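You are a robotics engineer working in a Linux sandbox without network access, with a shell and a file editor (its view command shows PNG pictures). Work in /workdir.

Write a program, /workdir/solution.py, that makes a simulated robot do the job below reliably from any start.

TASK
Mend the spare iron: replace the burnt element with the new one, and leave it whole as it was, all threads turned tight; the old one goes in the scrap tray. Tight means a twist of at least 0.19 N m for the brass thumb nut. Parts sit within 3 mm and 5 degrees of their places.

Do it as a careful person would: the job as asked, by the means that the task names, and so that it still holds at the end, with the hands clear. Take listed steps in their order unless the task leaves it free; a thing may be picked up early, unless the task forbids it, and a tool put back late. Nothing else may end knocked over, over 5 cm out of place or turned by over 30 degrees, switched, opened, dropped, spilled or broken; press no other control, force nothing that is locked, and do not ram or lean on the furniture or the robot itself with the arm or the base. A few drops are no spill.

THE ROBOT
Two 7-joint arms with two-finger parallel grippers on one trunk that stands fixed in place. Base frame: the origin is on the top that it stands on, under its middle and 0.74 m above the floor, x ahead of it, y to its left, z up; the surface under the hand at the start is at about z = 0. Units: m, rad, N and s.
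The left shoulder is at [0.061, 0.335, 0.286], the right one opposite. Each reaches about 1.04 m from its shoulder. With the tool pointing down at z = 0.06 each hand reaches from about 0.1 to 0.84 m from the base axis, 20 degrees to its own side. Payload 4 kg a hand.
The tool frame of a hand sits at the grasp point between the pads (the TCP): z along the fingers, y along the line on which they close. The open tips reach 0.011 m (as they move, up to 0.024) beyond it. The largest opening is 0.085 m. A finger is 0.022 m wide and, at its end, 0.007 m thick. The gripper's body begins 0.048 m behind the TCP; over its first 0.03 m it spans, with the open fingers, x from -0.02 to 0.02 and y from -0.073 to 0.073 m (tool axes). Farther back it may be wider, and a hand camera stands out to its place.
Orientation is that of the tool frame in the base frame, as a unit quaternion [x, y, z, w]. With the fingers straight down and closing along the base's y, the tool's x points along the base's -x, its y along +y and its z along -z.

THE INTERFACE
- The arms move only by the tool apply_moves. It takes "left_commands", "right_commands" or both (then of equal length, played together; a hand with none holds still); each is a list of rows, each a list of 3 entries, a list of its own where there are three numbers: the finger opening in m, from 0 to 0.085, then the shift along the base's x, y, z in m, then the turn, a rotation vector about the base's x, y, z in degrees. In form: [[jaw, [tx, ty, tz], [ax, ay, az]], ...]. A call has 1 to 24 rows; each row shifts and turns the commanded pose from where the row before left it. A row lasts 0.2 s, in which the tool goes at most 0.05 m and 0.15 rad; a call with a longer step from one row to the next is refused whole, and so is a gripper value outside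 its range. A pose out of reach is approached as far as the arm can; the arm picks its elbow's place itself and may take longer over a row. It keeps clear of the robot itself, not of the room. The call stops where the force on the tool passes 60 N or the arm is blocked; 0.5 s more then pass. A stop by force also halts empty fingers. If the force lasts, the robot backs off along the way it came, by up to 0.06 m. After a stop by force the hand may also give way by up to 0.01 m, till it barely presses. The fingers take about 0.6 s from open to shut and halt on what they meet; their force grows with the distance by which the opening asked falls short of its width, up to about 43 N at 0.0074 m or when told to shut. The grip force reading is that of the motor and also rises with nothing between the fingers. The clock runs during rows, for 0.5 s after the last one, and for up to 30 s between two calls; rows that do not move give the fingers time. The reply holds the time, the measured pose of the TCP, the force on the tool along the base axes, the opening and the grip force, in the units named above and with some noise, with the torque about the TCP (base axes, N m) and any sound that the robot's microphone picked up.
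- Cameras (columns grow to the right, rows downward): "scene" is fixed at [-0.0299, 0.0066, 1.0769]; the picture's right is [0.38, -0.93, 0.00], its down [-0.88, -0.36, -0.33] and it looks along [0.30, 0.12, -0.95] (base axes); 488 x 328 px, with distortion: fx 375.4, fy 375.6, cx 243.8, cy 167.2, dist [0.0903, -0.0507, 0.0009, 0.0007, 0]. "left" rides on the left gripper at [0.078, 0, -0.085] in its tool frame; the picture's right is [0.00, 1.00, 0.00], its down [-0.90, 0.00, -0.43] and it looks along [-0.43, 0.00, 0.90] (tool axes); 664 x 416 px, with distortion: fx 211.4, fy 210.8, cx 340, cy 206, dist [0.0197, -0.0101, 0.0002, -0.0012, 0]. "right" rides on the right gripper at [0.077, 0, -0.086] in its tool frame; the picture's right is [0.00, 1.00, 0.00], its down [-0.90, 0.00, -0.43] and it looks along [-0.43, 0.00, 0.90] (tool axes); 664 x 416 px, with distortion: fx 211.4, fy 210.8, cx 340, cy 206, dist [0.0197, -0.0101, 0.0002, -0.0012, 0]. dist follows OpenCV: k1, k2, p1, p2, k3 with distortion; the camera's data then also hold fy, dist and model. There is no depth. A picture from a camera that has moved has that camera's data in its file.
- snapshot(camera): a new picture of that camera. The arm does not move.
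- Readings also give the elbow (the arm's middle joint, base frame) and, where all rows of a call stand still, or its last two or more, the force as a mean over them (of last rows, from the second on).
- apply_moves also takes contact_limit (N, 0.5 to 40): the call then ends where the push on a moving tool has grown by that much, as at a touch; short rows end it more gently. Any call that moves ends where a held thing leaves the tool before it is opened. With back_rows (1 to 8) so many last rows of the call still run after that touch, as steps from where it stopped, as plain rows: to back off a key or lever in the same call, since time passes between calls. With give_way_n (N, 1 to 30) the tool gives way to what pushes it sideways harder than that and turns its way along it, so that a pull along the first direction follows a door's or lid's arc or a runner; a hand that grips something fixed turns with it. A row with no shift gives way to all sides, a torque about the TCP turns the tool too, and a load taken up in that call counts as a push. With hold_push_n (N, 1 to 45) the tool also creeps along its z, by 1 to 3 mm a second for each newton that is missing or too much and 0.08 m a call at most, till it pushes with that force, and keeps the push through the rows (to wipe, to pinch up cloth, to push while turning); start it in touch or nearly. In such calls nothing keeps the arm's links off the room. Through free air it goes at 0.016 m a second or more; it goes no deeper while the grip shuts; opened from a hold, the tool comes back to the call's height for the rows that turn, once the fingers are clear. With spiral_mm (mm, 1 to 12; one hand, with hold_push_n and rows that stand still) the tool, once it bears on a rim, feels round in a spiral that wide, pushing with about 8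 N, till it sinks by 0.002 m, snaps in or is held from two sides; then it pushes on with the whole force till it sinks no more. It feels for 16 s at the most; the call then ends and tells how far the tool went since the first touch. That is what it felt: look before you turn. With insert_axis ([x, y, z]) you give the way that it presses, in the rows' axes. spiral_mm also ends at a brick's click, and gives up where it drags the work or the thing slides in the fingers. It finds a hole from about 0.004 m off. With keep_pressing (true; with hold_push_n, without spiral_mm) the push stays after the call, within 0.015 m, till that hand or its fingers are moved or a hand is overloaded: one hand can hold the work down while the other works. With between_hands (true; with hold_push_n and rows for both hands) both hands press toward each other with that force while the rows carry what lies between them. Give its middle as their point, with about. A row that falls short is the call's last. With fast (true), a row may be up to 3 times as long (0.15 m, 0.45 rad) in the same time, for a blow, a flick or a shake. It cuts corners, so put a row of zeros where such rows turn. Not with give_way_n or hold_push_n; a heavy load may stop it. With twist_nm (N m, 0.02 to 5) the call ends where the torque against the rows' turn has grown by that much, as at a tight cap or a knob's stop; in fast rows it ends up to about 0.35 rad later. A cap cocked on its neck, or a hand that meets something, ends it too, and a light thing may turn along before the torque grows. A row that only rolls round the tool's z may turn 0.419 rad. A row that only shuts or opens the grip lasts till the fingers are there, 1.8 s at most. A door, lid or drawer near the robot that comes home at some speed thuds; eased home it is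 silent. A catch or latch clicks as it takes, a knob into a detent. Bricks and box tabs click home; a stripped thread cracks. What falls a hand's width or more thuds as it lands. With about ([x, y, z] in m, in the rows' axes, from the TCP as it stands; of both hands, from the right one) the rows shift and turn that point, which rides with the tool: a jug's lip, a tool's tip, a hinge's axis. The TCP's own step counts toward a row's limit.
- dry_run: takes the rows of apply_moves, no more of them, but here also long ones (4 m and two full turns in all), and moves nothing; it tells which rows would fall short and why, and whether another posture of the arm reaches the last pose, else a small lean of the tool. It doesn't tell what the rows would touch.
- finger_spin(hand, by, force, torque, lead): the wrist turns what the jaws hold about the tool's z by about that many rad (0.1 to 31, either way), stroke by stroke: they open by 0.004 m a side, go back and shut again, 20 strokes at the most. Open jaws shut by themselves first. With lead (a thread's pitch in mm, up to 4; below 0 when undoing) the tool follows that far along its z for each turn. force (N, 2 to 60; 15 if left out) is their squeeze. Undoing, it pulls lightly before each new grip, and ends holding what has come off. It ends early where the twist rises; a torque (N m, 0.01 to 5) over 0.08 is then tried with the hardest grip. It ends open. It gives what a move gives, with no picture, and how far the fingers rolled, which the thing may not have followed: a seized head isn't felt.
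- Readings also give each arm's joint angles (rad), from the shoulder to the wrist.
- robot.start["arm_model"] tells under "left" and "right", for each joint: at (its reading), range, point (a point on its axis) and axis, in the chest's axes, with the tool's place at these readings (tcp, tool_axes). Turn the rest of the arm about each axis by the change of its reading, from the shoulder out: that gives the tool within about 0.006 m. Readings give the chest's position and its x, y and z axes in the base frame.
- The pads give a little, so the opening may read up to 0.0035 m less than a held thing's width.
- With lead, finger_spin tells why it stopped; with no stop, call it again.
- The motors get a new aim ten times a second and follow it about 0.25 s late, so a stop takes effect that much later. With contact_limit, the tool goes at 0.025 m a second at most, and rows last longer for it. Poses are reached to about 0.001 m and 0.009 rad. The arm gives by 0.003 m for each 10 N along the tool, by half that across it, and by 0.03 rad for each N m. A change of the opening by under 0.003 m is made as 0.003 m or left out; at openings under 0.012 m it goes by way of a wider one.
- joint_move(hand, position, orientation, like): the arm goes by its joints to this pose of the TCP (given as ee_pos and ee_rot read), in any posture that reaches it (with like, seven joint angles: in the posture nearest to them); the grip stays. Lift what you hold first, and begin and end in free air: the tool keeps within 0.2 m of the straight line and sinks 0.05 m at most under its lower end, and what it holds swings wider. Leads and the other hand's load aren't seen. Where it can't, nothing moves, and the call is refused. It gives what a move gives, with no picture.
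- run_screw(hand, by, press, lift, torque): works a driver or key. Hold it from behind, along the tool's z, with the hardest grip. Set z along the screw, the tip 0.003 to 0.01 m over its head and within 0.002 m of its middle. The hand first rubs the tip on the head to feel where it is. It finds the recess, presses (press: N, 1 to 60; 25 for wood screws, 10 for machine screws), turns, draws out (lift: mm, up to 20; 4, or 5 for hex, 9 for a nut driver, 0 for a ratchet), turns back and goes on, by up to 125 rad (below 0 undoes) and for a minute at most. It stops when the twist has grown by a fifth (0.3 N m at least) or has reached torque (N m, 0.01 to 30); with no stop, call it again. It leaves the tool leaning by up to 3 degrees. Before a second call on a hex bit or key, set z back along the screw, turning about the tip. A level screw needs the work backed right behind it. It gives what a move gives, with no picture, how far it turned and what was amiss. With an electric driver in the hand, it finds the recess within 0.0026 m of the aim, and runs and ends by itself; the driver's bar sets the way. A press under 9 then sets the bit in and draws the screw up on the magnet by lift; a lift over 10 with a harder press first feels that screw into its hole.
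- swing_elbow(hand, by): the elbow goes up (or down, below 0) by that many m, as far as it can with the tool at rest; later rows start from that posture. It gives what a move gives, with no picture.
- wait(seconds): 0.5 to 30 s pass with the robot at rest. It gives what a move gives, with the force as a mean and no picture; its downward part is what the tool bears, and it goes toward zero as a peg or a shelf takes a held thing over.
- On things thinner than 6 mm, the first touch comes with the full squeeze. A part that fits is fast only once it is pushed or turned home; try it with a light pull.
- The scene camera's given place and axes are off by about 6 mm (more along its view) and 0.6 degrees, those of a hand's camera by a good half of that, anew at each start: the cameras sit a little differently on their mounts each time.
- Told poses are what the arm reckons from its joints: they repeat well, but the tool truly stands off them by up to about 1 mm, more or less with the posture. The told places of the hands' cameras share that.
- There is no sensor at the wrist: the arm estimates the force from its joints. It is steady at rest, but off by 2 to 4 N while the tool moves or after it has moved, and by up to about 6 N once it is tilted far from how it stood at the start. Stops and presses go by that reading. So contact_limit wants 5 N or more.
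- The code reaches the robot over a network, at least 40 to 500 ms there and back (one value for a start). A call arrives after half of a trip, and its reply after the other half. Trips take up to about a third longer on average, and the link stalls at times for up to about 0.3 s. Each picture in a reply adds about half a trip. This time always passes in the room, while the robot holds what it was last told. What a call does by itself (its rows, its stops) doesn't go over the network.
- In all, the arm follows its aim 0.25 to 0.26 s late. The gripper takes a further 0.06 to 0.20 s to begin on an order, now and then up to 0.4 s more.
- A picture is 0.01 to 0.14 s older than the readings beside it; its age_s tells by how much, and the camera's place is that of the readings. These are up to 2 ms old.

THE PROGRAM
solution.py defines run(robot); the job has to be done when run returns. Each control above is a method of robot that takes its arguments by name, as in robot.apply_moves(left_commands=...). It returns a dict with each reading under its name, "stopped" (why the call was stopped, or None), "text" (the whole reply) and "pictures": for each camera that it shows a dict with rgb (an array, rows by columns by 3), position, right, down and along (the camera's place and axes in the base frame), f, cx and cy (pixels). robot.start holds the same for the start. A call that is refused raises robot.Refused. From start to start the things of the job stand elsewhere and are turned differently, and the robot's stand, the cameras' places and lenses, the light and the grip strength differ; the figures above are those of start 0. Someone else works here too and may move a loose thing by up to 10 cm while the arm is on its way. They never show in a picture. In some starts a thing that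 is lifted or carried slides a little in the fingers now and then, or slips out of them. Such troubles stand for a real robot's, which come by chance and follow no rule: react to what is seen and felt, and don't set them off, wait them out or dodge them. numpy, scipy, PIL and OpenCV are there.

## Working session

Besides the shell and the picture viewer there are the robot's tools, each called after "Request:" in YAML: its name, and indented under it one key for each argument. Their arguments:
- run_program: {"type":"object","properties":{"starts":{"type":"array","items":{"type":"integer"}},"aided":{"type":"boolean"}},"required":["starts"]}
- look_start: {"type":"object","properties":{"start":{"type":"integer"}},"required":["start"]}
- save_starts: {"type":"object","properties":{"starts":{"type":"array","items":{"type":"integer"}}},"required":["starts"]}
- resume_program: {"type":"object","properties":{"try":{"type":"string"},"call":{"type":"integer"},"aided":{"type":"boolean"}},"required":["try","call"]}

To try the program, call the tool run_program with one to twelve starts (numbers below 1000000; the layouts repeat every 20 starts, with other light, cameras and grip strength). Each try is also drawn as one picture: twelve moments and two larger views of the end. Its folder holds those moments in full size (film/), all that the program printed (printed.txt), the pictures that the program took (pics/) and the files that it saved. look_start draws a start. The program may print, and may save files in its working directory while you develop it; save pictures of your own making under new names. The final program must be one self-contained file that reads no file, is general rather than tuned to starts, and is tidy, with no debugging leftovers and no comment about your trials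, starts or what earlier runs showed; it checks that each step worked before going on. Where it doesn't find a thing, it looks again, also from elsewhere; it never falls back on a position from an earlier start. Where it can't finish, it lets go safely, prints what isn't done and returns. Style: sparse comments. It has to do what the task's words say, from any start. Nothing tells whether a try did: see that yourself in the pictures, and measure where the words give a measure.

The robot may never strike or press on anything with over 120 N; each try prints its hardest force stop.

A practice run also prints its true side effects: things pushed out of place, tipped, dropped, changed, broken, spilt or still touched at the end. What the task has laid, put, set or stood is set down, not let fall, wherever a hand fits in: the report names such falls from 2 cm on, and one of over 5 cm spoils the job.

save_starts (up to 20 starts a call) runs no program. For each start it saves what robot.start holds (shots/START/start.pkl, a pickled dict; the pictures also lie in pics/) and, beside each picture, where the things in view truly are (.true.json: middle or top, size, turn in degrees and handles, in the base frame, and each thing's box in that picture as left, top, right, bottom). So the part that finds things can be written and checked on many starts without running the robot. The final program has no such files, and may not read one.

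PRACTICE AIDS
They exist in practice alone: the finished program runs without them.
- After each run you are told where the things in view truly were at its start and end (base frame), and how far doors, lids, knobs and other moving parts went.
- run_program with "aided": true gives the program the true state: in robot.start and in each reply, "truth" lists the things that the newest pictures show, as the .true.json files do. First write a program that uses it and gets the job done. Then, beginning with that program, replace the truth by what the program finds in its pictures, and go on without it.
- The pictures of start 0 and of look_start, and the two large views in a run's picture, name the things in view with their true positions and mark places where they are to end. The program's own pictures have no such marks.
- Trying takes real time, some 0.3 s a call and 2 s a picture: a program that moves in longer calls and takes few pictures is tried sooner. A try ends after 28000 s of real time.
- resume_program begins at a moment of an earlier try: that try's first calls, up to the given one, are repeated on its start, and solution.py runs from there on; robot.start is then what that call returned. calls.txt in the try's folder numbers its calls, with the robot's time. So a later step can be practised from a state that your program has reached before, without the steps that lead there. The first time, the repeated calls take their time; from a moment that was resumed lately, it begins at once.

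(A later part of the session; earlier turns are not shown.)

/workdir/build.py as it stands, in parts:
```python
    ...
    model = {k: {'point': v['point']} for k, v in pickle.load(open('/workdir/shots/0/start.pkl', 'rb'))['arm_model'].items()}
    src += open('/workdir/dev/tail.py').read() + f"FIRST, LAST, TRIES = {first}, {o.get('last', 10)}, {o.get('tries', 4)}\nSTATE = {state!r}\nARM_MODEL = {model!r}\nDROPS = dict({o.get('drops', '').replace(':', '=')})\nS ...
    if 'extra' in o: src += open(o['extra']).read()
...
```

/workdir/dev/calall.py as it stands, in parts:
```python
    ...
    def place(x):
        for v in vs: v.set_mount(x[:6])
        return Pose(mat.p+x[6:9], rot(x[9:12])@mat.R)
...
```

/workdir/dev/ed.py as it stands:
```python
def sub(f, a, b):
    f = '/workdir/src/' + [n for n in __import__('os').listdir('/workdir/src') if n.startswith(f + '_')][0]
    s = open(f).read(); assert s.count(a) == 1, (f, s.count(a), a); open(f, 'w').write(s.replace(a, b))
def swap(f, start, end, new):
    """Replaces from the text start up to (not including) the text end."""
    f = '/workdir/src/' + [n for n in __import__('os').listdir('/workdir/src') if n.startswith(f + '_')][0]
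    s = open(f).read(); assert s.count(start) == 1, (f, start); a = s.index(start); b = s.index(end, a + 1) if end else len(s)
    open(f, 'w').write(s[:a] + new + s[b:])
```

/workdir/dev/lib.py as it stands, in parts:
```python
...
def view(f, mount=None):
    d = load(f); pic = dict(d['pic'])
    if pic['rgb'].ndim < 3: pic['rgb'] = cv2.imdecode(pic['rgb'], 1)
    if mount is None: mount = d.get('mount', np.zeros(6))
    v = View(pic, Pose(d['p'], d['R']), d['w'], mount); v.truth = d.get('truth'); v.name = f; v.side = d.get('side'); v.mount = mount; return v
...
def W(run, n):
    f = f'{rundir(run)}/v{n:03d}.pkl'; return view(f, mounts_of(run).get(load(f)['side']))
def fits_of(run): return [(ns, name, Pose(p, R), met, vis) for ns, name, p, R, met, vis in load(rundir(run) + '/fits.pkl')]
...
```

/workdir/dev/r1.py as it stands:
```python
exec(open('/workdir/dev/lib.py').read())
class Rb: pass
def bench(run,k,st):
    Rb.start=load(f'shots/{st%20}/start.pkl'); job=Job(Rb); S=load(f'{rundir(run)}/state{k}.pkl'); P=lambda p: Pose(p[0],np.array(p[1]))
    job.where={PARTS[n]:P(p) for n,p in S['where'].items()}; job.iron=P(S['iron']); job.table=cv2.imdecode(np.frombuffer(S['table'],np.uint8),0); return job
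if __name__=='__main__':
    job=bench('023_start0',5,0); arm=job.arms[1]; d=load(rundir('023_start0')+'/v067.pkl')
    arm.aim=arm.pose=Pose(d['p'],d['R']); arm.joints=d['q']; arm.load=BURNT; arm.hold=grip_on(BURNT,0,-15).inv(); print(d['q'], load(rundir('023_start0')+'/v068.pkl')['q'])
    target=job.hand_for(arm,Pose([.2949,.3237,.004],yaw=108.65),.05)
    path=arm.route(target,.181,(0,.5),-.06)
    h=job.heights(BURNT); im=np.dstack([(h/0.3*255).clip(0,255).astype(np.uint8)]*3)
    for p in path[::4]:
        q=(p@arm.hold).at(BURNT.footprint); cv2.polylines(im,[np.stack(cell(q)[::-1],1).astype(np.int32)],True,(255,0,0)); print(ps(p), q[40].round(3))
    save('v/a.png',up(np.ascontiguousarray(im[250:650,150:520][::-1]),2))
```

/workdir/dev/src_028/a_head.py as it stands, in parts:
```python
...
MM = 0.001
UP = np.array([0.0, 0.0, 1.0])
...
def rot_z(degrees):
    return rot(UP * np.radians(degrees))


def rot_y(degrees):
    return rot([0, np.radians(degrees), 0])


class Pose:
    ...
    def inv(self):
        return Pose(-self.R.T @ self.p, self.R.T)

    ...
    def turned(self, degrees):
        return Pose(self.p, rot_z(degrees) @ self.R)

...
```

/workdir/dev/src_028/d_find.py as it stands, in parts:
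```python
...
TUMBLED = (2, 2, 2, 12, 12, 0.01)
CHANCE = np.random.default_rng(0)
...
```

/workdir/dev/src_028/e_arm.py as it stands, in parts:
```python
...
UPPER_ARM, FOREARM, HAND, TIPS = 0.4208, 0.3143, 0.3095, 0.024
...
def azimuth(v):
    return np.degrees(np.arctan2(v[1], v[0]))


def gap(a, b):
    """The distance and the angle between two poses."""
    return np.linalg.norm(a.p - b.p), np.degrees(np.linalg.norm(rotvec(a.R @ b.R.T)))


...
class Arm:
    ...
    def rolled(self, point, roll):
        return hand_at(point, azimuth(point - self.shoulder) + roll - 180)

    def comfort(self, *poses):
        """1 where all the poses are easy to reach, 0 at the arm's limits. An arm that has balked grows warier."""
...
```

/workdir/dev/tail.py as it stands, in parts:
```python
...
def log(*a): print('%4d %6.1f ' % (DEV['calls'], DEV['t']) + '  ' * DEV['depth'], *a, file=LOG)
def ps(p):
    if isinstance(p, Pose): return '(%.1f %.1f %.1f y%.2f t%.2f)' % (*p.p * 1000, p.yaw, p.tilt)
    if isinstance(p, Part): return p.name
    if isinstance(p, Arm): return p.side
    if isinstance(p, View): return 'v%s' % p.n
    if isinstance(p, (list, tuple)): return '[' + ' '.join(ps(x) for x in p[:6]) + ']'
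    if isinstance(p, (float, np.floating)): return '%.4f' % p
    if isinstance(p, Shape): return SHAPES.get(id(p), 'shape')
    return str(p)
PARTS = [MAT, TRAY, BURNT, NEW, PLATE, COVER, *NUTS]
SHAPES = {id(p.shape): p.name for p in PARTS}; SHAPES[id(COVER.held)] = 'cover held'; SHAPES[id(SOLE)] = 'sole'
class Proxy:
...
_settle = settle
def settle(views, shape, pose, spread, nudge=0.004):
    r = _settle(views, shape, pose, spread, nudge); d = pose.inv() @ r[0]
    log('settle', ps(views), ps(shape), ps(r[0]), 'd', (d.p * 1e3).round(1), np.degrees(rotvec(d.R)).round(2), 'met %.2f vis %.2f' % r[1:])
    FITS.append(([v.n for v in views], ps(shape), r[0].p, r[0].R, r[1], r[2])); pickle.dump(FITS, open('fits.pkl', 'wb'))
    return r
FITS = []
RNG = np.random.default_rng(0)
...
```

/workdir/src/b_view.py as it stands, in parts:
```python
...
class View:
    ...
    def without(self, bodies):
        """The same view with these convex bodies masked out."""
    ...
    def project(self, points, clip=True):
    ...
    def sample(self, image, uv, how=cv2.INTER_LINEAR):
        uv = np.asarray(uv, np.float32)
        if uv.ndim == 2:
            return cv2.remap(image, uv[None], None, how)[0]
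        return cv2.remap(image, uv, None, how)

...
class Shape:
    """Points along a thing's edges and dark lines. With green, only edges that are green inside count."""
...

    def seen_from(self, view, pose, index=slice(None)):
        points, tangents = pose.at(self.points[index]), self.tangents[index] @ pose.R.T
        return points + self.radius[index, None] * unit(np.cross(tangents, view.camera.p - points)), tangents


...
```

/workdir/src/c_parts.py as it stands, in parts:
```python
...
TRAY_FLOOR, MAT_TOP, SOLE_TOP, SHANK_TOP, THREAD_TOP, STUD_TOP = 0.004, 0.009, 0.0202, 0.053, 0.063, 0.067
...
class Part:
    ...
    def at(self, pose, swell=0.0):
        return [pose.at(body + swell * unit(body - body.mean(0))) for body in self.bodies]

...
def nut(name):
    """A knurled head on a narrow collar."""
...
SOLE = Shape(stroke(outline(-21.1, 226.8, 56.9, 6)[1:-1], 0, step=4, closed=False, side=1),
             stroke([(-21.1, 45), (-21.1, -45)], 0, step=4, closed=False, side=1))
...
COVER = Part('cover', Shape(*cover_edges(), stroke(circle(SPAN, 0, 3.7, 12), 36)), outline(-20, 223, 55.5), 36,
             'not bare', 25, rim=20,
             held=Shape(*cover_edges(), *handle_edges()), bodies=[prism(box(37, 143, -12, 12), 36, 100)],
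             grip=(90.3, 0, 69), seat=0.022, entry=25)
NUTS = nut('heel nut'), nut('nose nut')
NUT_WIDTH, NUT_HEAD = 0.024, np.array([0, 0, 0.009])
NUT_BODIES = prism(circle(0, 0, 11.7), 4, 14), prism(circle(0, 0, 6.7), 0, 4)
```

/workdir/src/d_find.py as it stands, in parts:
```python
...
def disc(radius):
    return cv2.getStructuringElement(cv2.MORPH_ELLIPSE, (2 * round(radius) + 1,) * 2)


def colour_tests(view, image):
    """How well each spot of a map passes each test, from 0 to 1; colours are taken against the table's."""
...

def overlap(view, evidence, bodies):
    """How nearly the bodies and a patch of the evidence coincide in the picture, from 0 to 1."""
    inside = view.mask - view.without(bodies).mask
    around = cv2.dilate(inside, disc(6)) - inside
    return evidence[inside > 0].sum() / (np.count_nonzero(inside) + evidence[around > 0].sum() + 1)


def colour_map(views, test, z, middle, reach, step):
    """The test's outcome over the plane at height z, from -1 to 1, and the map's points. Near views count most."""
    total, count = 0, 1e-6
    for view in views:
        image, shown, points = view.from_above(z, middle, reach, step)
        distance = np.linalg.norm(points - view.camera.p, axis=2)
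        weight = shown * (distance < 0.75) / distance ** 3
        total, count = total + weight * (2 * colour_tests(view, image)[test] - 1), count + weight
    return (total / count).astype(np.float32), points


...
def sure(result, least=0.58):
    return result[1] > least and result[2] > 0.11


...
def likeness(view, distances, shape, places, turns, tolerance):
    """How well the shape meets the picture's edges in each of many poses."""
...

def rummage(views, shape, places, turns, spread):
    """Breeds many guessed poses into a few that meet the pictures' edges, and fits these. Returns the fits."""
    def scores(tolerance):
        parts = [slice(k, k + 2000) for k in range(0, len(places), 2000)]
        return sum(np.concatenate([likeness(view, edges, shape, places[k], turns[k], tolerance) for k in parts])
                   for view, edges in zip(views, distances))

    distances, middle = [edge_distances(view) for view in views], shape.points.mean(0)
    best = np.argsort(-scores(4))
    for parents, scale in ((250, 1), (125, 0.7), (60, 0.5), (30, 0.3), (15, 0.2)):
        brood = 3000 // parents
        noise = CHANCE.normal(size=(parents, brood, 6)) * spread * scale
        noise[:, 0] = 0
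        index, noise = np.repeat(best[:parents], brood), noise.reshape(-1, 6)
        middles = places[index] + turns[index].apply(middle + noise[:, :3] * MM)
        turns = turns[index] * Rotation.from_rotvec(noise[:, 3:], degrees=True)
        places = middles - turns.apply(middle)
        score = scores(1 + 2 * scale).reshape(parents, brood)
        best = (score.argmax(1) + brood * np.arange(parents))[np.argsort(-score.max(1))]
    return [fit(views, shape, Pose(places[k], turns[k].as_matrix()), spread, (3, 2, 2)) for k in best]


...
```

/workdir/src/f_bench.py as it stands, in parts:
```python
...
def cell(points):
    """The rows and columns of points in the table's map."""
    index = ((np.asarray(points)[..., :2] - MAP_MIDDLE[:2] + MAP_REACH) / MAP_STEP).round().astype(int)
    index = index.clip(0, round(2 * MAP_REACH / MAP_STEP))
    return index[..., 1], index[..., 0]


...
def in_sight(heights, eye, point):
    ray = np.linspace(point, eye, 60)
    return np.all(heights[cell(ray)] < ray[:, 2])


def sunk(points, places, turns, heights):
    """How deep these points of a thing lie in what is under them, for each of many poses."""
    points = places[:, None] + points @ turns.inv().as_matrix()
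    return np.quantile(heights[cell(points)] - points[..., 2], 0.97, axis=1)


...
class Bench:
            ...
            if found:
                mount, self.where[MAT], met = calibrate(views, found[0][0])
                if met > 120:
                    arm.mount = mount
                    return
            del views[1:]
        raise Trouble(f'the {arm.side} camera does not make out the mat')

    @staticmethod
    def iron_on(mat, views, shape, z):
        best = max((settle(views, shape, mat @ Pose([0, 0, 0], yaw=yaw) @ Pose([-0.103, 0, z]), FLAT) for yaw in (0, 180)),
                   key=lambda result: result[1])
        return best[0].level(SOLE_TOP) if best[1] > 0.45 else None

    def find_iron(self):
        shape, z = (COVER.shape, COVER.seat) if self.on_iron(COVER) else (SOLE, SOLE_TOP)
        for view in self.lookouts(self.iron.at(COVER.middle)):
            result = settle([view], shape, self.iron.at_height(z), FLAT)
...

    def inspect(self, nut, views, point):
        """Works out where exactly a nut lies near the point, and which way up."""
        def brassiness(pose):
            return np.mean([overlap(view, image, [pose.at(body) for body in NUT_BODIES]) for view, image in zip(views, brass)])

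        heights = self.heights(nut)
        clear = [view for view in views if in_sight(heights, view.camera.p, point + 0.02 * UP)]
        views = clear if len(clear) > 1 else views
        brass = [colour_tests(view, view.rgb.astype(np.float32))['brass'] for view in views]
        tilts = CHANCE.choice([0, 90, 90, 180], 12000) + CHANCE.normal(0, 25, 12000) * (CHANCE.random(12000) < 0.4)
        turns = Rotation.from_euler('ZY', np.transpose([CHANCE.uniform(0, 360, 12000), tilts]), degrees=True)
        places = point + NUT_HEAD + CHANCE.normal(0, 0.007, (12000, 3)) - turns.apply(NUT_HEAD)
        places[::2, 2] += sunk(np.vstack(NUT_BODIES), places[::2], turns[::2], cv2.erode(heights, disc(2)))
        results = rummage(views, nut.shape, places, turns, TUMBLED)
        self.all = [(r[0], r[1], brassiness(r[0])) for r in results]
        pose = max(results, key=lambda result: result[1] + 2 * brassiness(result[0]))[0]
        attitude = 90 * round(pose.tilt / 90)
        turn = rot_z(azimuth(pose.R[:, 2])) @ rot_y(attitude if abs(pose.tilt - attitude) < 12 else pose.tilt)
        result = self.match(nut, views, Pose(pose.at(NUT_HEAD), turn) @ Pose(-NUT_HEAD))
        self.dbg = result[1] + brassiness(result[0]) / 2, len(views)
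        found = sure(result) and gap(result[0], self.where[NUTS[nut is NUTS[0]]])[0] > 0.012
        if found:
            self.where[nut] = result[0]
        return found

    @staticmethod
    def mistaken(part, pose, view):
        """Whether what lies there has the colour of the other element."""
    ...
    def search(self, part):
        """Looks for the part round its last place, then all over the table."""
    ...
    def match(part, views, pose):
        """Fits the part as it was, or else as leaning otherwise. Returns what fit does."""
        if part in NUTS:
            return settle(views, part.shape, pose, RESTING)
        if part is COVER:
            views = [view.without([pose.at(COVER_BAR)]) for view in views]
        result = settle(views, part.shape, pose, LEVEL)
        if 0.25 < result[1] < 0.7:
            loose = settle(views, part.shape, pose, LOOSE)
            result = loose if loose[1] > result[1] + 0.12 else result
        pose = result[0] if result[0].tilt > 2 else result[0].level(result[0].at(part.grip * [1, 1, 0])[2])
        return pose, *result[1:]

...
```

View /workdir/v/a.png

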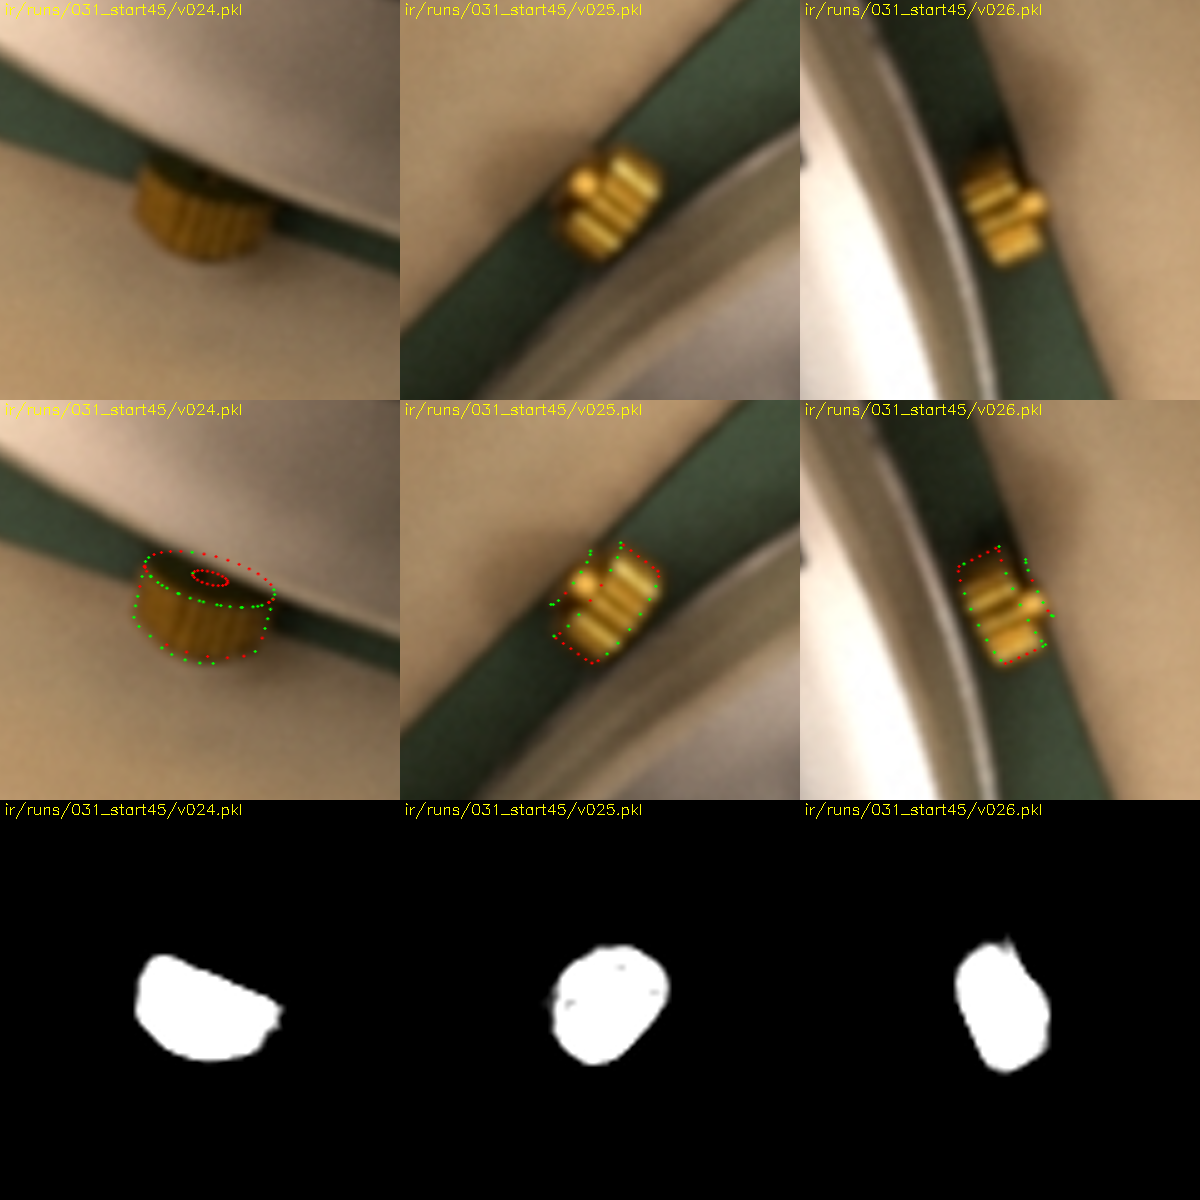

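```bash
cd /workdir && python - <<'E'
import sys; sys.path.insert(0,'dev')
from ed import *
swap('f',"    def inspect(self, nut, views, point):","    @staticmethod\n    def mistaken",'''    def inspect(self, nut, views, point):
        """Works out where exactly a nut lies near the point, and which way up."""
        def filled(pose):
            return np.mean([overlap(view, brass[view], [pose.at(body) for body in NUT_BODIES]) for view in views])

        heights, count = self.heights(nut), 12000
        clear = [view for view in views if in_sight(heights, view.camera.p, point + 0.02 * UP)]
        views = clear if len(clear) > 1 else views
        brass = {view: colour_tests(view, view.rgb.astype(np.float32))['brass'] * (view.mask > 0) for view in views}
        spots = point + NUT_MIDDLE + CHANCE.normal(0, 0.01, (count, 3))
        votes = sum(view.sample(cv2.GaussianBlur(brass[view], (0, 0), 8), view.project(spots)) for view in views)
        tilts = CHANCE.choice([0, 90, 90, 180], count) + CHANCE.normal(0, 25, count) * (CHANCE.random(count) < 0.4)
        turns = Rotation.from_euler('ZY', np.transpose([CHANCE.uniform(0, 360, count), tilts]), degrees=True)
        places = spots[votes.argmax()] + CHANCE.normal(0, 0.002, (count, 3)) - turns.apply(NUT_MIDDLE)
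        results = rummage(views, nut.shape, places, turns, TUMBLED)
        self.all = [(r[0], r[1], filled(r[0])) for r in results]
        pose = max(results, key=lambda result: result[1] + 2 * filled(result[0]))[0]
        attitude = 90 * round(pose.tilt / 90)
        turn = rot_z(azimuth(pose.R[:, 2])) @ rot_y(attitude if abs(pose.tilt - attitude) < 12 else pose.tilt)
        result = self.match(nut, views, Pose(pose.at(NUT_MIDDLE), turn) @ Pose(-NUT_MIDDLE))
        self.dbg = result[1] + filled(result[0]) / 2, len(views)
        found = sure(result) and gap(result[0], self.where[NUTS[nut is NUTS[0]]])[0] > 0.012
        if found:
            self.where[nut] = result[0]
        return found

''')
sub('c',"NUT_WIDTH, NUT_HEAD = 0.024, np.array([0, 0, 0.009])","NUT_WIDTH, NUT_HEAD, NUT_MIDDLE = 0.024, 0.009 * UP, 0.008 * UP")
E
time python dev/n9.py 02,031
cat > /tmp/a.py <<'E'
exec(open('/workdir/dev/r1.py').read().split("if __name__")[0])
job=bench('031_start45',1,45)
for x in np.arange(0.5,0.05,-0.04):
    print('%.2f'%x,' '.join('%4.1f'%max(a.comfort(*(a.rolled(np.array([x,y,h]),0) for h in (TIPS,0.08))) for a in job.arms) for y in np.arange(0.7,-0.01,-0.05)))
E
python /tmp/a.py
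```

```text
Counter({'right': 41, 'lost': 13, 'none': 10, 'WRONG': 2, 'false': 1}) right met [0.64 0.75 0.85] none met [0.35 0.54 0.57]
false 026_start0 v67 (528.1 -224.8 13.9 y-62.83 t180.00) 0.86 brass 0.91 n3
right 026_start10 v51 truth [0.436, -0.174, 0.007] t0 | (435.8 -172.8 1.0 y-7.12 t0.00) e1.6 met 0.64 vis 0.47 brass 0.89 n3
lost 026_start5 v47 truth [0.3, -0.099, 0.021] t149 | (327.9 -106.0 8.7 y60.52 t0.00) e29.3 met 0.87 vis 0.47 brass 0.84 n3
lost 026_start5 v55 truth [0.3, -0.099, 0.021] t149 | (327.8 -106.1 9.0 y38.24 t0.00) e29.1 met 0.88 vis 0.47 brass 0.84 n3
lost 026_start5 v64 truth [0.3, -0.099, 0.021] t149 | (327.9 -106.1 9.1 y37.43 t0.00) e29.2 met 0.86 vis 0.47 brass 0.83 n3
lost 026_start5 v72 truth [0.3, -0.099, 0.021] t149 | (327.8 -106.0 9.1 y94.93 t0.00) e29.1 met 0.79 vis 0.46 brass 0.84 n3
lost 026_start5 v80 truth [0.3, -0.099, 0.021] t149 | (327.7 -105.9 8.9 y71.20 t0.00) e29.1 met 0.70 vis 0.47 brass 0.82 n3
lost 026_start5 v88 truth [0.3, -0.099, 0.021] t149 | (327.8 -106.3 8.8 y12.08 t0.00) e29.2 met 0.89 vis 0.47 brass 0.84 n3
lost 026_start5 v96 truth [0.3, -0.099, 0.021] t149 | (327.8 -106.1 9.1 y150.22 t0.00) e29.1 met 0.81 vis 0.47 brass 0.84 n3
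lost 026_start5 v104 truth [0.3, -0.099, 0.021] t149 | (327.9 -106.0 8.9 y-18.66 t0.00) e29.2 met 0.89 vis 0.47 brass 0.84 n3
lost 026_start5 v112 truth [0.3, -0.099, 0.021] t149 | (328.0 -106.1 9.0 y9.04 t0.00) e29.3 met 0.86 vis 0.47 brass 0.83 n3
lost 026_start5 v121 truth [0.3, -0.099, 0.021] t149 | (327.9 -106.1 8.8 y61.04 t0.00) e29.3 met 0.88 vis 0.47 brass 0.84 n3
none 026_start7 v24 (258.9 50.7 37.3 y-77.03 t103.04) 0.57 brass 0.46 n2
right 026_start7 v27 truth [0.267, 0.045, 0.064] t180 | (267.2 44.5 72.0 y120.64 t180.00) e1.1 met 0.75 vis 0.56 brass 0.78 n3
right 027_start21 v38 truth [0.24, -0.246, 0.016] t0 | (239.1 -246.3 10.2 y11.89 t0.00) e1.5 met 0.67 vis 0.47 brass 0.88 n3
right 027_start39 v24 truth [0.37, 0.007, 0.013] t90 | (363.5 6.3 13.5 y-0.03 t90.00) e1.0 met 0.73 vis 0.32 brass 0.81 n3
right 027_start39 v45 truth [0.444, -0.132, 0.007] t180 | (444.0 -133.1 14.6 y-67.20 t180.00) e1.2 met 0.70 vis 0.56 brass 0.81 n3
lost 031_start45 v24 truth [0.349, 0.046, 0.022] t90 | (348.1 44.1 35.2 y94.97 t137.64) e8.6 met 0.46 vis 0.55 brass 0.56 n2
none 031_start45 v27 (350.8 213.9 28.8 y95.05 t75.10) 0.33 brass 0.00 n3
none 031_start45 v30 (354.3 45.8 36.7 y-173.64 t77.91) 0.53 brass 0.57 n3
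lost 031_start45 v34 truth [0.349, 0.046, 0.022] t90 | (354.2 45.8 16.1 y-172.78 t90.00) e6.2 met 0.56 vis 0.23 brass 0.75 n2
none 031_start45 v40 (202.5 -17.5 20.5 y-178.71 t116.70) 0.36 brass 0.00 n3
WRONG 031_start45 v44 truth [0.349, 0.046, 0.022] t90 | (355.0 45.8 15.1 y-168.63 t90.00) e7.1 met 0.63 vis 0.23 brass 0.70 n2
none 031_start45 v47 (279.8 -55.6 60.2 y55.36 t122.25) 0.42 brass 0.29 n3
none 031_start45 v50 (233.8 -27.2 -2.1 y21.13 t90.00) 0.33 brass 0.00 n3
lost 031_start45 v54 truth [0.349, 0.046, 0.022] t90 | (353.4 50.5 24.1 y-166.54 t77.30) e5.1 met 0.51 vis 0.21 brass 0.65 n2
none 031_start45 v57 (244.9 -31.3 84.7 y23.83 t115.22) 0.37 brass 0.00 n3
WRONG 031_start45 v64 truth [0.349, 0.046, 0.022] t90 | (354.7 45.5 17.7 y-173.50 t90.00) e4.7 met 0.64 vis 0.23 brass 0.75 n2
none 031_start45 v67 (276.9 464.2 17.2 y90.98 t90.00) 0.30 brass 0.00 n3
0.50  1.0  1.0  1.0  1.0  1.0  1.0  1.0  1.0  1.0  1.0  1.0  1.0  1.0  1.0  1.0
0.46  1.0  1.0  1.0  1.0  1.0  1.0  1.0  1.0  1.0  1.0  1.0  1.0  1.0  1.0  1.0
0.42  1.0  1.0  1.0  1.0  1.0  1.0  1.0  1.0  1.0  1.0  1.0  1.0  1.0  1.0  1.0
0.38  1.0  1.0  1.0  1.0  1.0  1.0  1.0  1.0  1.0  1.0  1.0  1.0  1.0  1.0  1.0
0.34  1.0  1.0  1.0  1.0  1.0  1.0  0.8  0.6  0.7  1.0  1.0  1.0  1.0  1.0  1.0
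0.30  1.0  1.0  1.0  1.0  0.8  0.5  0.2  0.1  0.5  1.0  1.0  1.0  1.0  1.0  1.0
0.26  1.0  1.0  1.0  0.9  0.4 -0.0 -0.6  0.1  0.7  1.0  1.0  1.0  1.0  1.0  1.0
0.22  1.0  1.0  1.0  0.5 -0.0 -1.2 -0.5  0.2  0.7  1.0  1.0  1.0  1.0  1.0  1.0
0.18  1.0  1.0  0.8  0.2 -1.8 -1.1 -0.5 -0.3 -0.1  0.4  1.0  1.0  1.0  1.0  1.0
0.14  1.0  1.0  0.7 -0.0 -1.7 -1.2 -1.2 -1.1 -0.9 -0.2  0.7  1.0  1.0  1.0  1.0
0.10  1.0  1.0  0.5 -0.2 -2.0 -1.9 -1.9 -1.8 -1.5 -0.6  0.4  1.0  1.0  1.0  1.0
0.06  1.0  1.0  0.5 -0.2 -1.8 -1.8 -1.8 -1.8 -1.5 -0.6  0.4  1.0  1.0  1.0  1.0
real	1m11.731s
user	2m1.304s
sys	0m14.307s
```

```bash
cd /workdir && python - <<'E'
import sys; sys.path.insert(0,'dev')
from ed import *
swap('f',"    def inspect(self, nut, views, point):","        self.all = ",'''    def inspect(self, nut, views, point):
        """Works out where exactly a nut lies near the point, and which way up."""
        def filled(pose):
            return np.mean([overlap(view, brass[view], [pose.at(body) for body in NUT_BODIES]) for view in views])

        def contained(places, turns):
            points = places[:, None] + np.vstack(NUT_BODIES) @ turns.inv().as_matrix()
            return sum(view.sample(cv2.erode(brass[view], disc(1)), view.project(points)).sum(1) for view in views)

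        heights, count = self.heights(nut), 12000
        clear = [view for view in views if in_sight(heights, view.camera.p, point + 0.02 * UP)]
        views = clear if len(clear) > 1 else views
        brass = {view: colour_tests(view, view.rgb.astype(np.float32))['brass'] for view in views}
        tilts = CHANCE.choice([0, 90, 90, 180], count) + CHANCE.normal(0, 25, count) * (CHANCE.random(count) < 0.4)
        turns = Rotation.from_euler('ZY', np.transpose([CHANCE.uniform(0, 360, count), tilts]), degrees=True)
        places = point + NUT_HEAD + CHANCE.normal(0, 0.007, (count, 3)) - turns.apply(NUT_HEAD)
        places[::2, 2] += sunk(np.vstack(NUT_BODIES), places[::2], turns[::2], cv2.erode(heights, disc(2)))
        results = rummage(views, nut.shape, places, turns, TUMBLED, contained)
''')
sub('f',"Pose(pose.at(NUT_MIDDLE), turn) @ Pose(-NUT_MIDDLE)","Pose(pose.at(NUT_HEAD), turn) @ Pose(-NUT_HEAD)")
sub('c',"NUT_WIDTH, NUT_HEAD, NUT_MIDDLE = 0.024, 0.009 * UP, 0.008 * UP","NUT_WIDTH, NUT_HEAD = 0.024, 0.009 * UP")
sub('d','''def rummage(views, shape, places, turns, spread):''','''def rummage(views, shape, places, turns, spread, bonus=lambda places, turns: 0):''')
sub('d','''        return sum(np.concatenate([likeness(view, edges, shape, places[k], turns[k], tolerance) for k in parts])
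                   for view, edges in zip(views, distances))''','''        return bonus(places, turns) + sum(
            np.concatenate([likeness(view, edges, shape, places[k], turns[k], tolerance) for k in parts])
            for view, edges in zip(views, distances))''')
E
time python dev/n9.py 02,031
```

```text
Counter({'right': 51, 'none': 9, 'WRONG': 3, 'false': 2, 'lost': 2}) right met [0.61 0.74 0.84] none met [0.36 0.4  0.42]
false 026_start0 v67 (528.1 -224.8 13.9 y-121.13 t180.00) 0.85 brass 0.92 n3
right 026_start10 v51 truth [0.436, -0.174, 0.007] t0 | (435.8 -172.7 1.0 y-10.73 t0.00) e1.6 met 0.61 vis 0.47 brass 0.89 n3
right 026_start5 v80 truth [0.3, -0.099, 0.021] t149 | (301.8 -101.6 27.4 y143.65 t149.64) e1.2 met 0.71 vis 0.56 brass 0.79 n3
false 026_start7 v24 (267.2 44.3 71.9 y10.93 t180.00) 0.89 brass 0.82 n2
right 026_start7 v27 truth [0.267, 0.045, 0.064] t180 | (267.3 44.5 71.9 y137.38 t180.00) e1.1 met 0.74 vis 0.56 brass 0.77 n3
right 027_start21 v38 truth [0.24, -0.246, 0.016] t0 | (239.2 -246.3 10.2 y27.95 t0.00) e1.5 met 0.64 vis 0.47 brass 0.88 n3
right 027_start39 v24 truth [0.37, 0.007, 0.013] t90 | (363.5 6.3 13.4 y-0.00 t90.00) e0.9 met 0.72 vis 0.32 brass 0.81 n3
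right 027_start39 v45 truth [0.444, -0.132, 0.007] t180 | (444.0 -133.0 14.6 y-86.04 t180.00) e1.2 met 0.69 vis 0.56 brass 0.81 n3
lost 031_start45 v24 truth [0.349, 0.046, 0.022] t90 | (354.1 45.5 15.8 y-173.39 t90.00) e6.6 met 0.58 vis 0.23 brass 0.76 n2
none 031_start45 v27 (373.7 257.6 6.5 y-179.49 t90.00) 0.37 brass 0.00 n3
none 031_start45 v30 (346.9 47.4 25.0 y-120.38 t152.46) 0.40 brass 0.59 n3
lost 031_start45 v34 truth [0.349, 0.046, 0.022] t90 | (353.7 44.4 12.1 y-173.30 t90.00) e10.4 met 0.57 vis 0.23 brass 0.68 n2
none 031_start45 v40 (204.5 -38.9 13.0 y-178.12 t90.00) 0.36 brass 0.00 n3
WRONG 031_start45 v44 truth [0.349, 0.046, 0.022] t90 | (355.1 45.2 14.6 y-174.72 t90.00) e7.6 met 0.61 vis 0.23 brass 0.71 n2
none 031_start45 v47 (239.1 9.5 61.5 y-179.10 t69.00) 0.38 brass 0.00 n3
none 031_start45 v50 (192.5 -28.7 11.0 y0.76 t90.00) 0.32 brass 0.00 n3
WRONG 031_start45 v54 truth [0.349, 0.046, 0.022] t90 | (355.6 46.4 17.9 y-171.96 t90.00) e4.2 met 0.65 vis 0.23 brass 0.78 n2
none 031_start45 v57 (274.0 21.5 51.4 y177.85 t90.00) 0.33 brass 0.00 n3
none 031_start45 v60 (249.8 -217.8 9.5 y-175.06 t140.56) 0.36 brass 0.00 n3
WRONG 031_start45 v64 truth [0.349, 0.046, 0.022] t90 | (354.3 45.7 16.5 y-172.69 t90.00) e5.9 met 0.63 vis 0.23 brass 0.76 n2
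none 031_start45 v67 (255.3 481.5 25.0 y-88.73 t76.61) 0.42 brass 0.00 n3
real	1m16.268s
user	2m14.443s
sys	0m3.860s
```

```bash
cd /workdir && python - <<'E'
import sys; sys.path.insert(0,'dev')
from ed import *
sub('f','''        def contained(places, turns):
            points = places[:, None] + np.vstack(NUT_BODIES) @ turns.inv().as_matrix()
            return sum(view.sample(cv2.erode(brass[view], disc(1)), view.project(points)).sum(1) for view in views)

        heights, count = self.heights(nut), 12000
''','''        def likely(places, turns):
            points = places[:, None] + np.vstack(NUT_BODIES) @ turns.inv().as_matrix()
            on_brass = sum(view.sample(cv2.erode(brass[view], disc(1)), view.project(points)).sum(1) for view in views)
            return on_brass - 10 * (floor[cell(points)].clip(0, MAT_TOP) - points[..., 2]).max(1).clip(MM) / MM

        heights, count = self.heights(nut), 12000
        floor = cv2.erode(heights, disc(1))
''')
sub('f',"cv2.erode(heights, disc(2)))\n        results = rummage(views, nut.shape, places, turns, TUMBLED, contained)","floor)\n        results = rummage(views, nut.shape, places, turns, TUMBLED, likely)")
E
time python dev/n9.py 02,031
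```

```text
Counter({'right': 52, 'none': 9, 'WRONG': 4, 'false': 2}) right met [0.6  0.72 0.83] none met [0.4  0.41 0.42]
false 026_start0 v67 (528.1 -224.8 13.9 y-175.68 t180.00) 0.85 brass 0.91 n3
right 026_start10 v51 truth [0.436, -0.174, 0.007] t0 | (435.8 -172.8 1.0 y-12.14 t0.00) e1.6 met 0.63 vis 0.47 brass 0.89 n3
right 026_start5 v80 truth [0.3, -0.099, 0.021] t149 | (301.8 -101.6 27.4 y143.73 t149.58) e1.2 met 0.72 vis 0.56 brass 0.79 n3
false 026_start7 v24 (267.2 44.3 71.8 y59.39 t180.00) 0.89 brass 0.82 n2
right 026_start7 v27 truth [0.267, 0.045, 0.064] t180 | (267.3 44.5 72.0 y135.39 t180.00) e1.1 met 0.74 vis 0.56 brass 0.77 n3
right 027_start21 v38 truth [0.24, -0.246, 0.016] t0 | (239.2 -246.2 10.2 y37.63 t0.00) e1.5 met 0.64 vis 0.47 brass 0.88 n3
right 027_start39 v24 truth [0.37, 0.007, 0.013] t90 | (363.5 6.4 13.4 y-0.36 t90.00) e1.0 met 0.72 vis 0.32 brass 0.81 n3
right 027_start39 v45 truth [0.444, -0.132, 0.007] t180 | (444.0 -133.1 14.6 y-88.20 t180.00) e1.2 met 0.70 vis 0.57 brass 0.81 n3
right 031_start45 v24 truth [0.349, 0.046, 0.022] t90 | (354.5 46.6 19.0 y-173.97 t90.00) e3.3 met 0.60 vis 0.23 brass 0.79 n2
none 031_start45 v27 (356.4 252.7 18.3 y1.26 t64.09) 0.40 brass 0.00 n3
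none 031_start45 v30 (340.8 44.8 35.9 y14.45 t46.83) 0.34 brass 0.44 n3
WRONG 031_start45 v34 truth [0.349, 0.046, 0.022] t90 | (354.3 45.8 16.4 y-172.89 t90.00) e5.9 met 0.58 vis 0.23 brass 0.75 n2
none 031_start45 v40 (190.4 -31.4 17.8 y0.96 t90.00) 0.40 brass 0.00 n3
WRONG 031_start45 v44 truth [0.349, 0.046, 0.022] t90 | (355.3 45.3 14.5 y-174.01 t90.00) e7.6 met 0.63 vis 0.23 brass 0.70 n2
none 031_start45 v47 (245.8 -6.6 78.8 y-178.70 t69.38) 0.41 brass 0.00 n3
none 031_start45 v50 (194.0 -26.3 23.3 y-0.06 t103.41) 0.37 brass 0.00 n3
WRONG 031_start45 v54 truth [0.349, 0.046, 0.022] t90 | (355.8 46.2 18.0 y-174.50 t90.00) e4.0 met 0.64 vis 0.23 brass 0.77 n2
none 031_start45 v57 (245.6 -2.8 77.8 y-175.64 t67.99) 0.41 brass 0.00 n3
none 031_start45 v60 (246.5 -233.1 20.3 y-91.67 t180.00) 0.35 brass 0.00 n3
WRONG 031_start45 v64 truth [0.349, 0.046, 0.022] t90 | (354.5 45.6 16.1 y-173.70 t90.00) e6.2 met 0.65 vis 0.23 brass 0.73 n2
none 031_start45 v67 (269.4 488.7 12.2 y-87.54 t75.79) 0.42 brass 0.00 n3
real	1m15.835s
user	2m15.771s
sys	0m4.040s
```

```bash
cd /workdir && python - <<'E'
import sys; sys.path.insert(0,'dev')
from ed import *
sub('f',"            return settle(views, part.shape, pose, RESTING)\n","""            place, *quality = settle(views, part.shape.turned(pose.R), Pose(pose.p), RESTING)
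            return Pose(place.p, pose.R), *quality
""")
sub('b','''    def seen_from(self, view, pose, index=slice(None)):''','''    def turned(self, R):
        shape = copy.copy(self)
        shape.points, shape.tangents, shape.facing = (field @ R.T for field in (self.points, self.tangents, self.facing))
        return shape

    def seen_from(self, view, pose, index=slice(None)):''')
s=open('dev/tail.py').read()
s=s.replace("if isinstance(p, Shape): return SHAPES.get(id(p), 'shape')","if isinstance(p, Shape): return getattr(p, 'name', 'shape')")
s=s.replace("SHAPES = {id(p.shape): p.name for p in PARTS}; SHAPES[id(COVER.held)] = 'cover held'; SHAPES[id(SOLE)] = 'sole'","for p in PARTS: p.shape.name = p.name\nCOVER.held.name, SOLE.name = 'cover held', 'sole'\n_turned = Shape.turned\ndef turned(self, R):\n    s = _turned(self, R); s.R = R; return s\nShape.turned = turned")
s=s.replace("r = _settle(views, shape, pose, spread, nudge); d = pose.inv() @ r[0]\n","r0 = _settle(views, shape, pose, spread, nudge); d = pose.inv() @ r0[0]; r = (Pose(r0[0].p, shape.R), *r0[1:]) if hasattr(shape, 'R') else r0\n")
s=s.replace("open('fits.pkl', 'wb'))\n    return r\n","open('fits.pkl', 'wb'))\n    return r0\n")
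open('dev/tail.py','w').write(s)
E
time python dev/n9.py 02,031
```

```text
Counter({'right': 55, 'none': 9, 'false': 2, 'lost': 1}) right met [0.58 0.68 0.83] none met [0.39 0.41 0.44]
false 026_start0 v67 (528.1 -224.8 13.9 y-175.68 t180.00) 0.85 brass 0.91 n3
right 026_start10 v51 truth [0.436, -0.174, 0.007] t0 | (435.8 -172.8 1.0 y-12.14 t0.00) e1.6 met 0.63 vis 0.47 brass 0.89 n3
right 026_start5 v80 truth [0.3, -0.099, 0.021] t149 | (301.8 -101.6 27.4 y143.73 t149.58) e1.2 met 0.71 vis 0.56 brass 0.79 n3
false 026_start7 v24 (267.2 44.3 71.8 y59.39 t180.00) 0.89 brass 0.82 n2
right 026_start7 v27 truth [0.267, 0.045, 0.064] t180 | (267.3 44.5 72.0 y135.39 t180.00) e1.1 met 0.74 vis 0.56 brass 0.77 n3
right 027_start21 v38 truth [0.24, -0.246, 0.016] t0 | (239.2 -246.2 10.2 y37.63 t0.00) e1.5 met 0.64 vis 0.47 brass 0.88 n3
right 027_start39 v24 truth [0.37, 0.007, 0.013] t90 | (363.6 6.4 13.3 y-0.36 t90.00) e0.9 met 0.72 vis 0.32 brass 0.81 n3
right 027_start39 v45 truth [0.444, -0.132, 0.007] t180 | (444.0 -133.1 14.6 y-88.20 t180.00) e1.2 met 0.71 vis 0.57 brass 0.81 n3
right 031_start45 v24 truth [0.349, 0.046, 0.022] t90 | (355.0 46.7 20.8 y-173.97 t90.00) e1.5 met 0.66 vis 0.23 brass 0.79 n2
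none 031_start45 v27 (356.4 252.7 18.4 y1.26 t64.09) 0.41 brass 0.00 n3
none 031_start45 v30 (340.8 44.7 35.9 y14.45 t46.83) 0.34 brass 0.44 n3
lost 031_start45 v34 truth [0.349, 0.046, 0.022] t90 | (355.5 49.0 25.1 y-172.89 t90.00) e3.8 met 0.55 vis 0.23 brass 0.74 n2
none 031_start45 v37 (208.6 236.3 26.9 y-160.04 t90.00) 0.30 brass 0.00 n3
none 031_start45 v40 (192.4 -35.9 11.9 y0.96 t90.00) 0.44 brass 0.00 n3
right 031_start45 v44 truth [0.349, 0.046, 0.022] t90 | (355.8 46.5 19.9 y-174.01 t90.00) e2.1 met 0.58 vis 0.23 brass 0.80 n2
none 031_start45 v47 (245.8 -6.9 78.4 y-178.70 t69.38) 0.39 brass 0.00 n3
none 031_start45 v50 (194.0 -26.2 23.5 y-0.06 t103.41) 0.38 brass 0.00 n3
right 031_start45 v54 truth [0.349, 0.046, 0.022] t90 | (356.3 47.9 22.4 y-174.50 t90.00) e1.3 met 0.62 vis 0.23 brass 0.79 n2
none 031_start45 v57 (245.7 -2.8 77.8 y-175.64 t67.99) 0.39 brass 0.00 n3
none 031_start45 v60 (246.5 -233.1 20.3 y-91.67 t180.00) 0.35 brass 0.00 n3
right 031_start45 v64 truth [0.349, 0.046, 0.022] t90 | (355.1 47.4 22.0 y-173.70 t90.00) e1.0 met 0.63 vis 0.23 brass 0.80 n2
none 031_start45 v67 (269.4 488.7 12.3 y-87.54 t75.79) 0.41 brass 0.00 n3
real	1m16.015s
user	2m17.060s
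sys	0m4.023s
```

```bash
cd /workdir && python - <<'E'
import sys; sys.path.insert(0,'dev')
from ed import *
swap('d',"def overlap(view, evidence, bodies):","def colour_map(",'''def brass_in(view):
    return colour_tests(view, view.rgb.astype(np.float32))['brass']


def nut_overlap(view, brass, pose):
    """How nearly a nut in this pose and a patch of brass coincide in the picture, from 0 to 1."""
    inside = view.mask - view.without(pose.at(body) for body in NUT_BODIES).mask
    around = cv2.dilate(inside, disc(6)) - inside
    return brass[inside > 0].sum() / (np.count_nonzero(inside) + brass[(around & view.mask) > 0].sum() + 1)


''')
E
cat > /tmp/a.py <<'E'
exec(open('/workdir/dev/lib.py').read())
import re
cv2.setNumThreads(1)
num=r'(-?[\d.]+)'; R=[]
for f in sorted(glob.glob('/workdir/runs/02[4-9]*/log.txt')+glob.glob('/workdir/runs/031*/log.txt')):
    L=open(f).read().split('\n'); run=f.split('/')[-2]; F={tuple(x[0]):x for x in fits_of(run)}; on=False
    for l in L:
        if re.search(r' take \w+ \w+ nut',l): on=True
        elif ' lift ' in l or ' search ' in l or 'TROUBLE' in l: on=False
        elif on and (m:=re.search(r'settle \[v(\d+)\] \w+ nut',l)):
            n=int(m[1]); _,_,p,met,vis=F[(n,)]; v=W(run,n); R.append((met,nut_overlap(v,brass_in(v),p),p.tilt,run,n))
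A=np.array([r[:2] for r in R]); print(len(A),np.percentile(A,[0,5,10,50,90,100],axis=0).round(2).T)
for r in R:
    if r[0]+r[1]<1.5 or 20<r[2]<160: print('%.2f %.2f t%.0f %s %d'%r)
E
python /tmp/a.py
```

```text
1426 [[0.33 0.76 0.79 0.85 0.92 1.  ]
 [0.   0.8  0.84 0.9  0.93 0.95]]
0.78 0.60 t0 025_start17 108
0.98 0.44 t0 025_start17 114
0.92 0.55 t0 025_start6 98
0.96 0.35 t0 025_start6 120
0.80 0.87 t90 026_start0 61
0.74 0.90 t90 026_start0 62
0.82 0.88 t90 026_start0 80
0.76 0.90 t90 026_start0 81
0.89 0.92 t90 026_start10 43
0.82 0.90 t90 026_start10 44
0.78 0.90 t90 026_start10 45
0.93 0.27 t0 026_start11 117
0.86 0.90 t90 026_start3 68
0.79 0.92 t90 026_start3 69
0.66 0.55 t149 026_start5 50
0.58 0.14 t149 026_start5 51
0.75 0.55 t149 026_start5 58
0.58 0.15 t149 026_start5 59
0.52 0.15 t149 026_start5 60
0.69 0.54 t149 026_start5 67
0.54 0.15 t149 026_start5 68
0.77 0.53 t150 026_start5 75
0.58 0.14 t150 026_start5 76
0.74 0.52 t150 026_start5 83
0.49 0.11 t150 026_start5 84
0.68 0.53 t149 026_start5 91
0.56 0.14 t149 026_start5 92
0.73 0.55 t149 026_start5 99
0.51 0.14 t149 026_start5 100
0.79 0.53 t149 026_start5 107
0.50 0.11 t149 026_start5 108
0.75 0.52 t149 026_start5 116
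0.45 0.11 t149 026_start5 117
0.68 0.55 t149 026_start5 124
0.62 0.15 t149 026_start5 125
0.60 0.17 t149 026_start5 126
0.84 0.86 t90 026_start5 135
0.74 0.86 t90 026_start5 136
0.86 0.83 t91 026_start7 35
0.83 0.86 t90 026_start7 42
0.79 0.88 t90 026_start7 43
0.83 0.91 t90 027_start26 36
0.92 0.85 t90 027_start26 37
0.97 0.85 t90 027_start26 38
0.86 0.89 t90 027_start26 47
0.70 0.90 t90 027_start26 48
0.74 0.72 t0 027_start26 153
0.78 0.84 t90 027_start34 52
0.63 0.88 t90 027_start34 53
0.68 0.87 t90 027_start34 54
0.33 0.00 t0 027_start34 64
0.77 0.82 t90 027_start39 27
0.90 0.89 t90 027_start39 28
0.87 0.90 t90 027_start39 29
0.67 0.56 t0 027_start39 154
0.50 0.35 t0 029_start102 128
0.93 0.54 t0 029_start105 119
0.80 0.63 t0 029_start110 119
0.76 0.70 t0 031_start46 109
0.92 0.21 t0 031_start47 104
0.70 0.54 t0 031_start47 121
0.91 0.54 t0 031_start47 126
0.93 0.19 t0 031_start47 127
0.93 0.55 t0 031_start51 106
0.92 0.20 t0 031_start51 107
```

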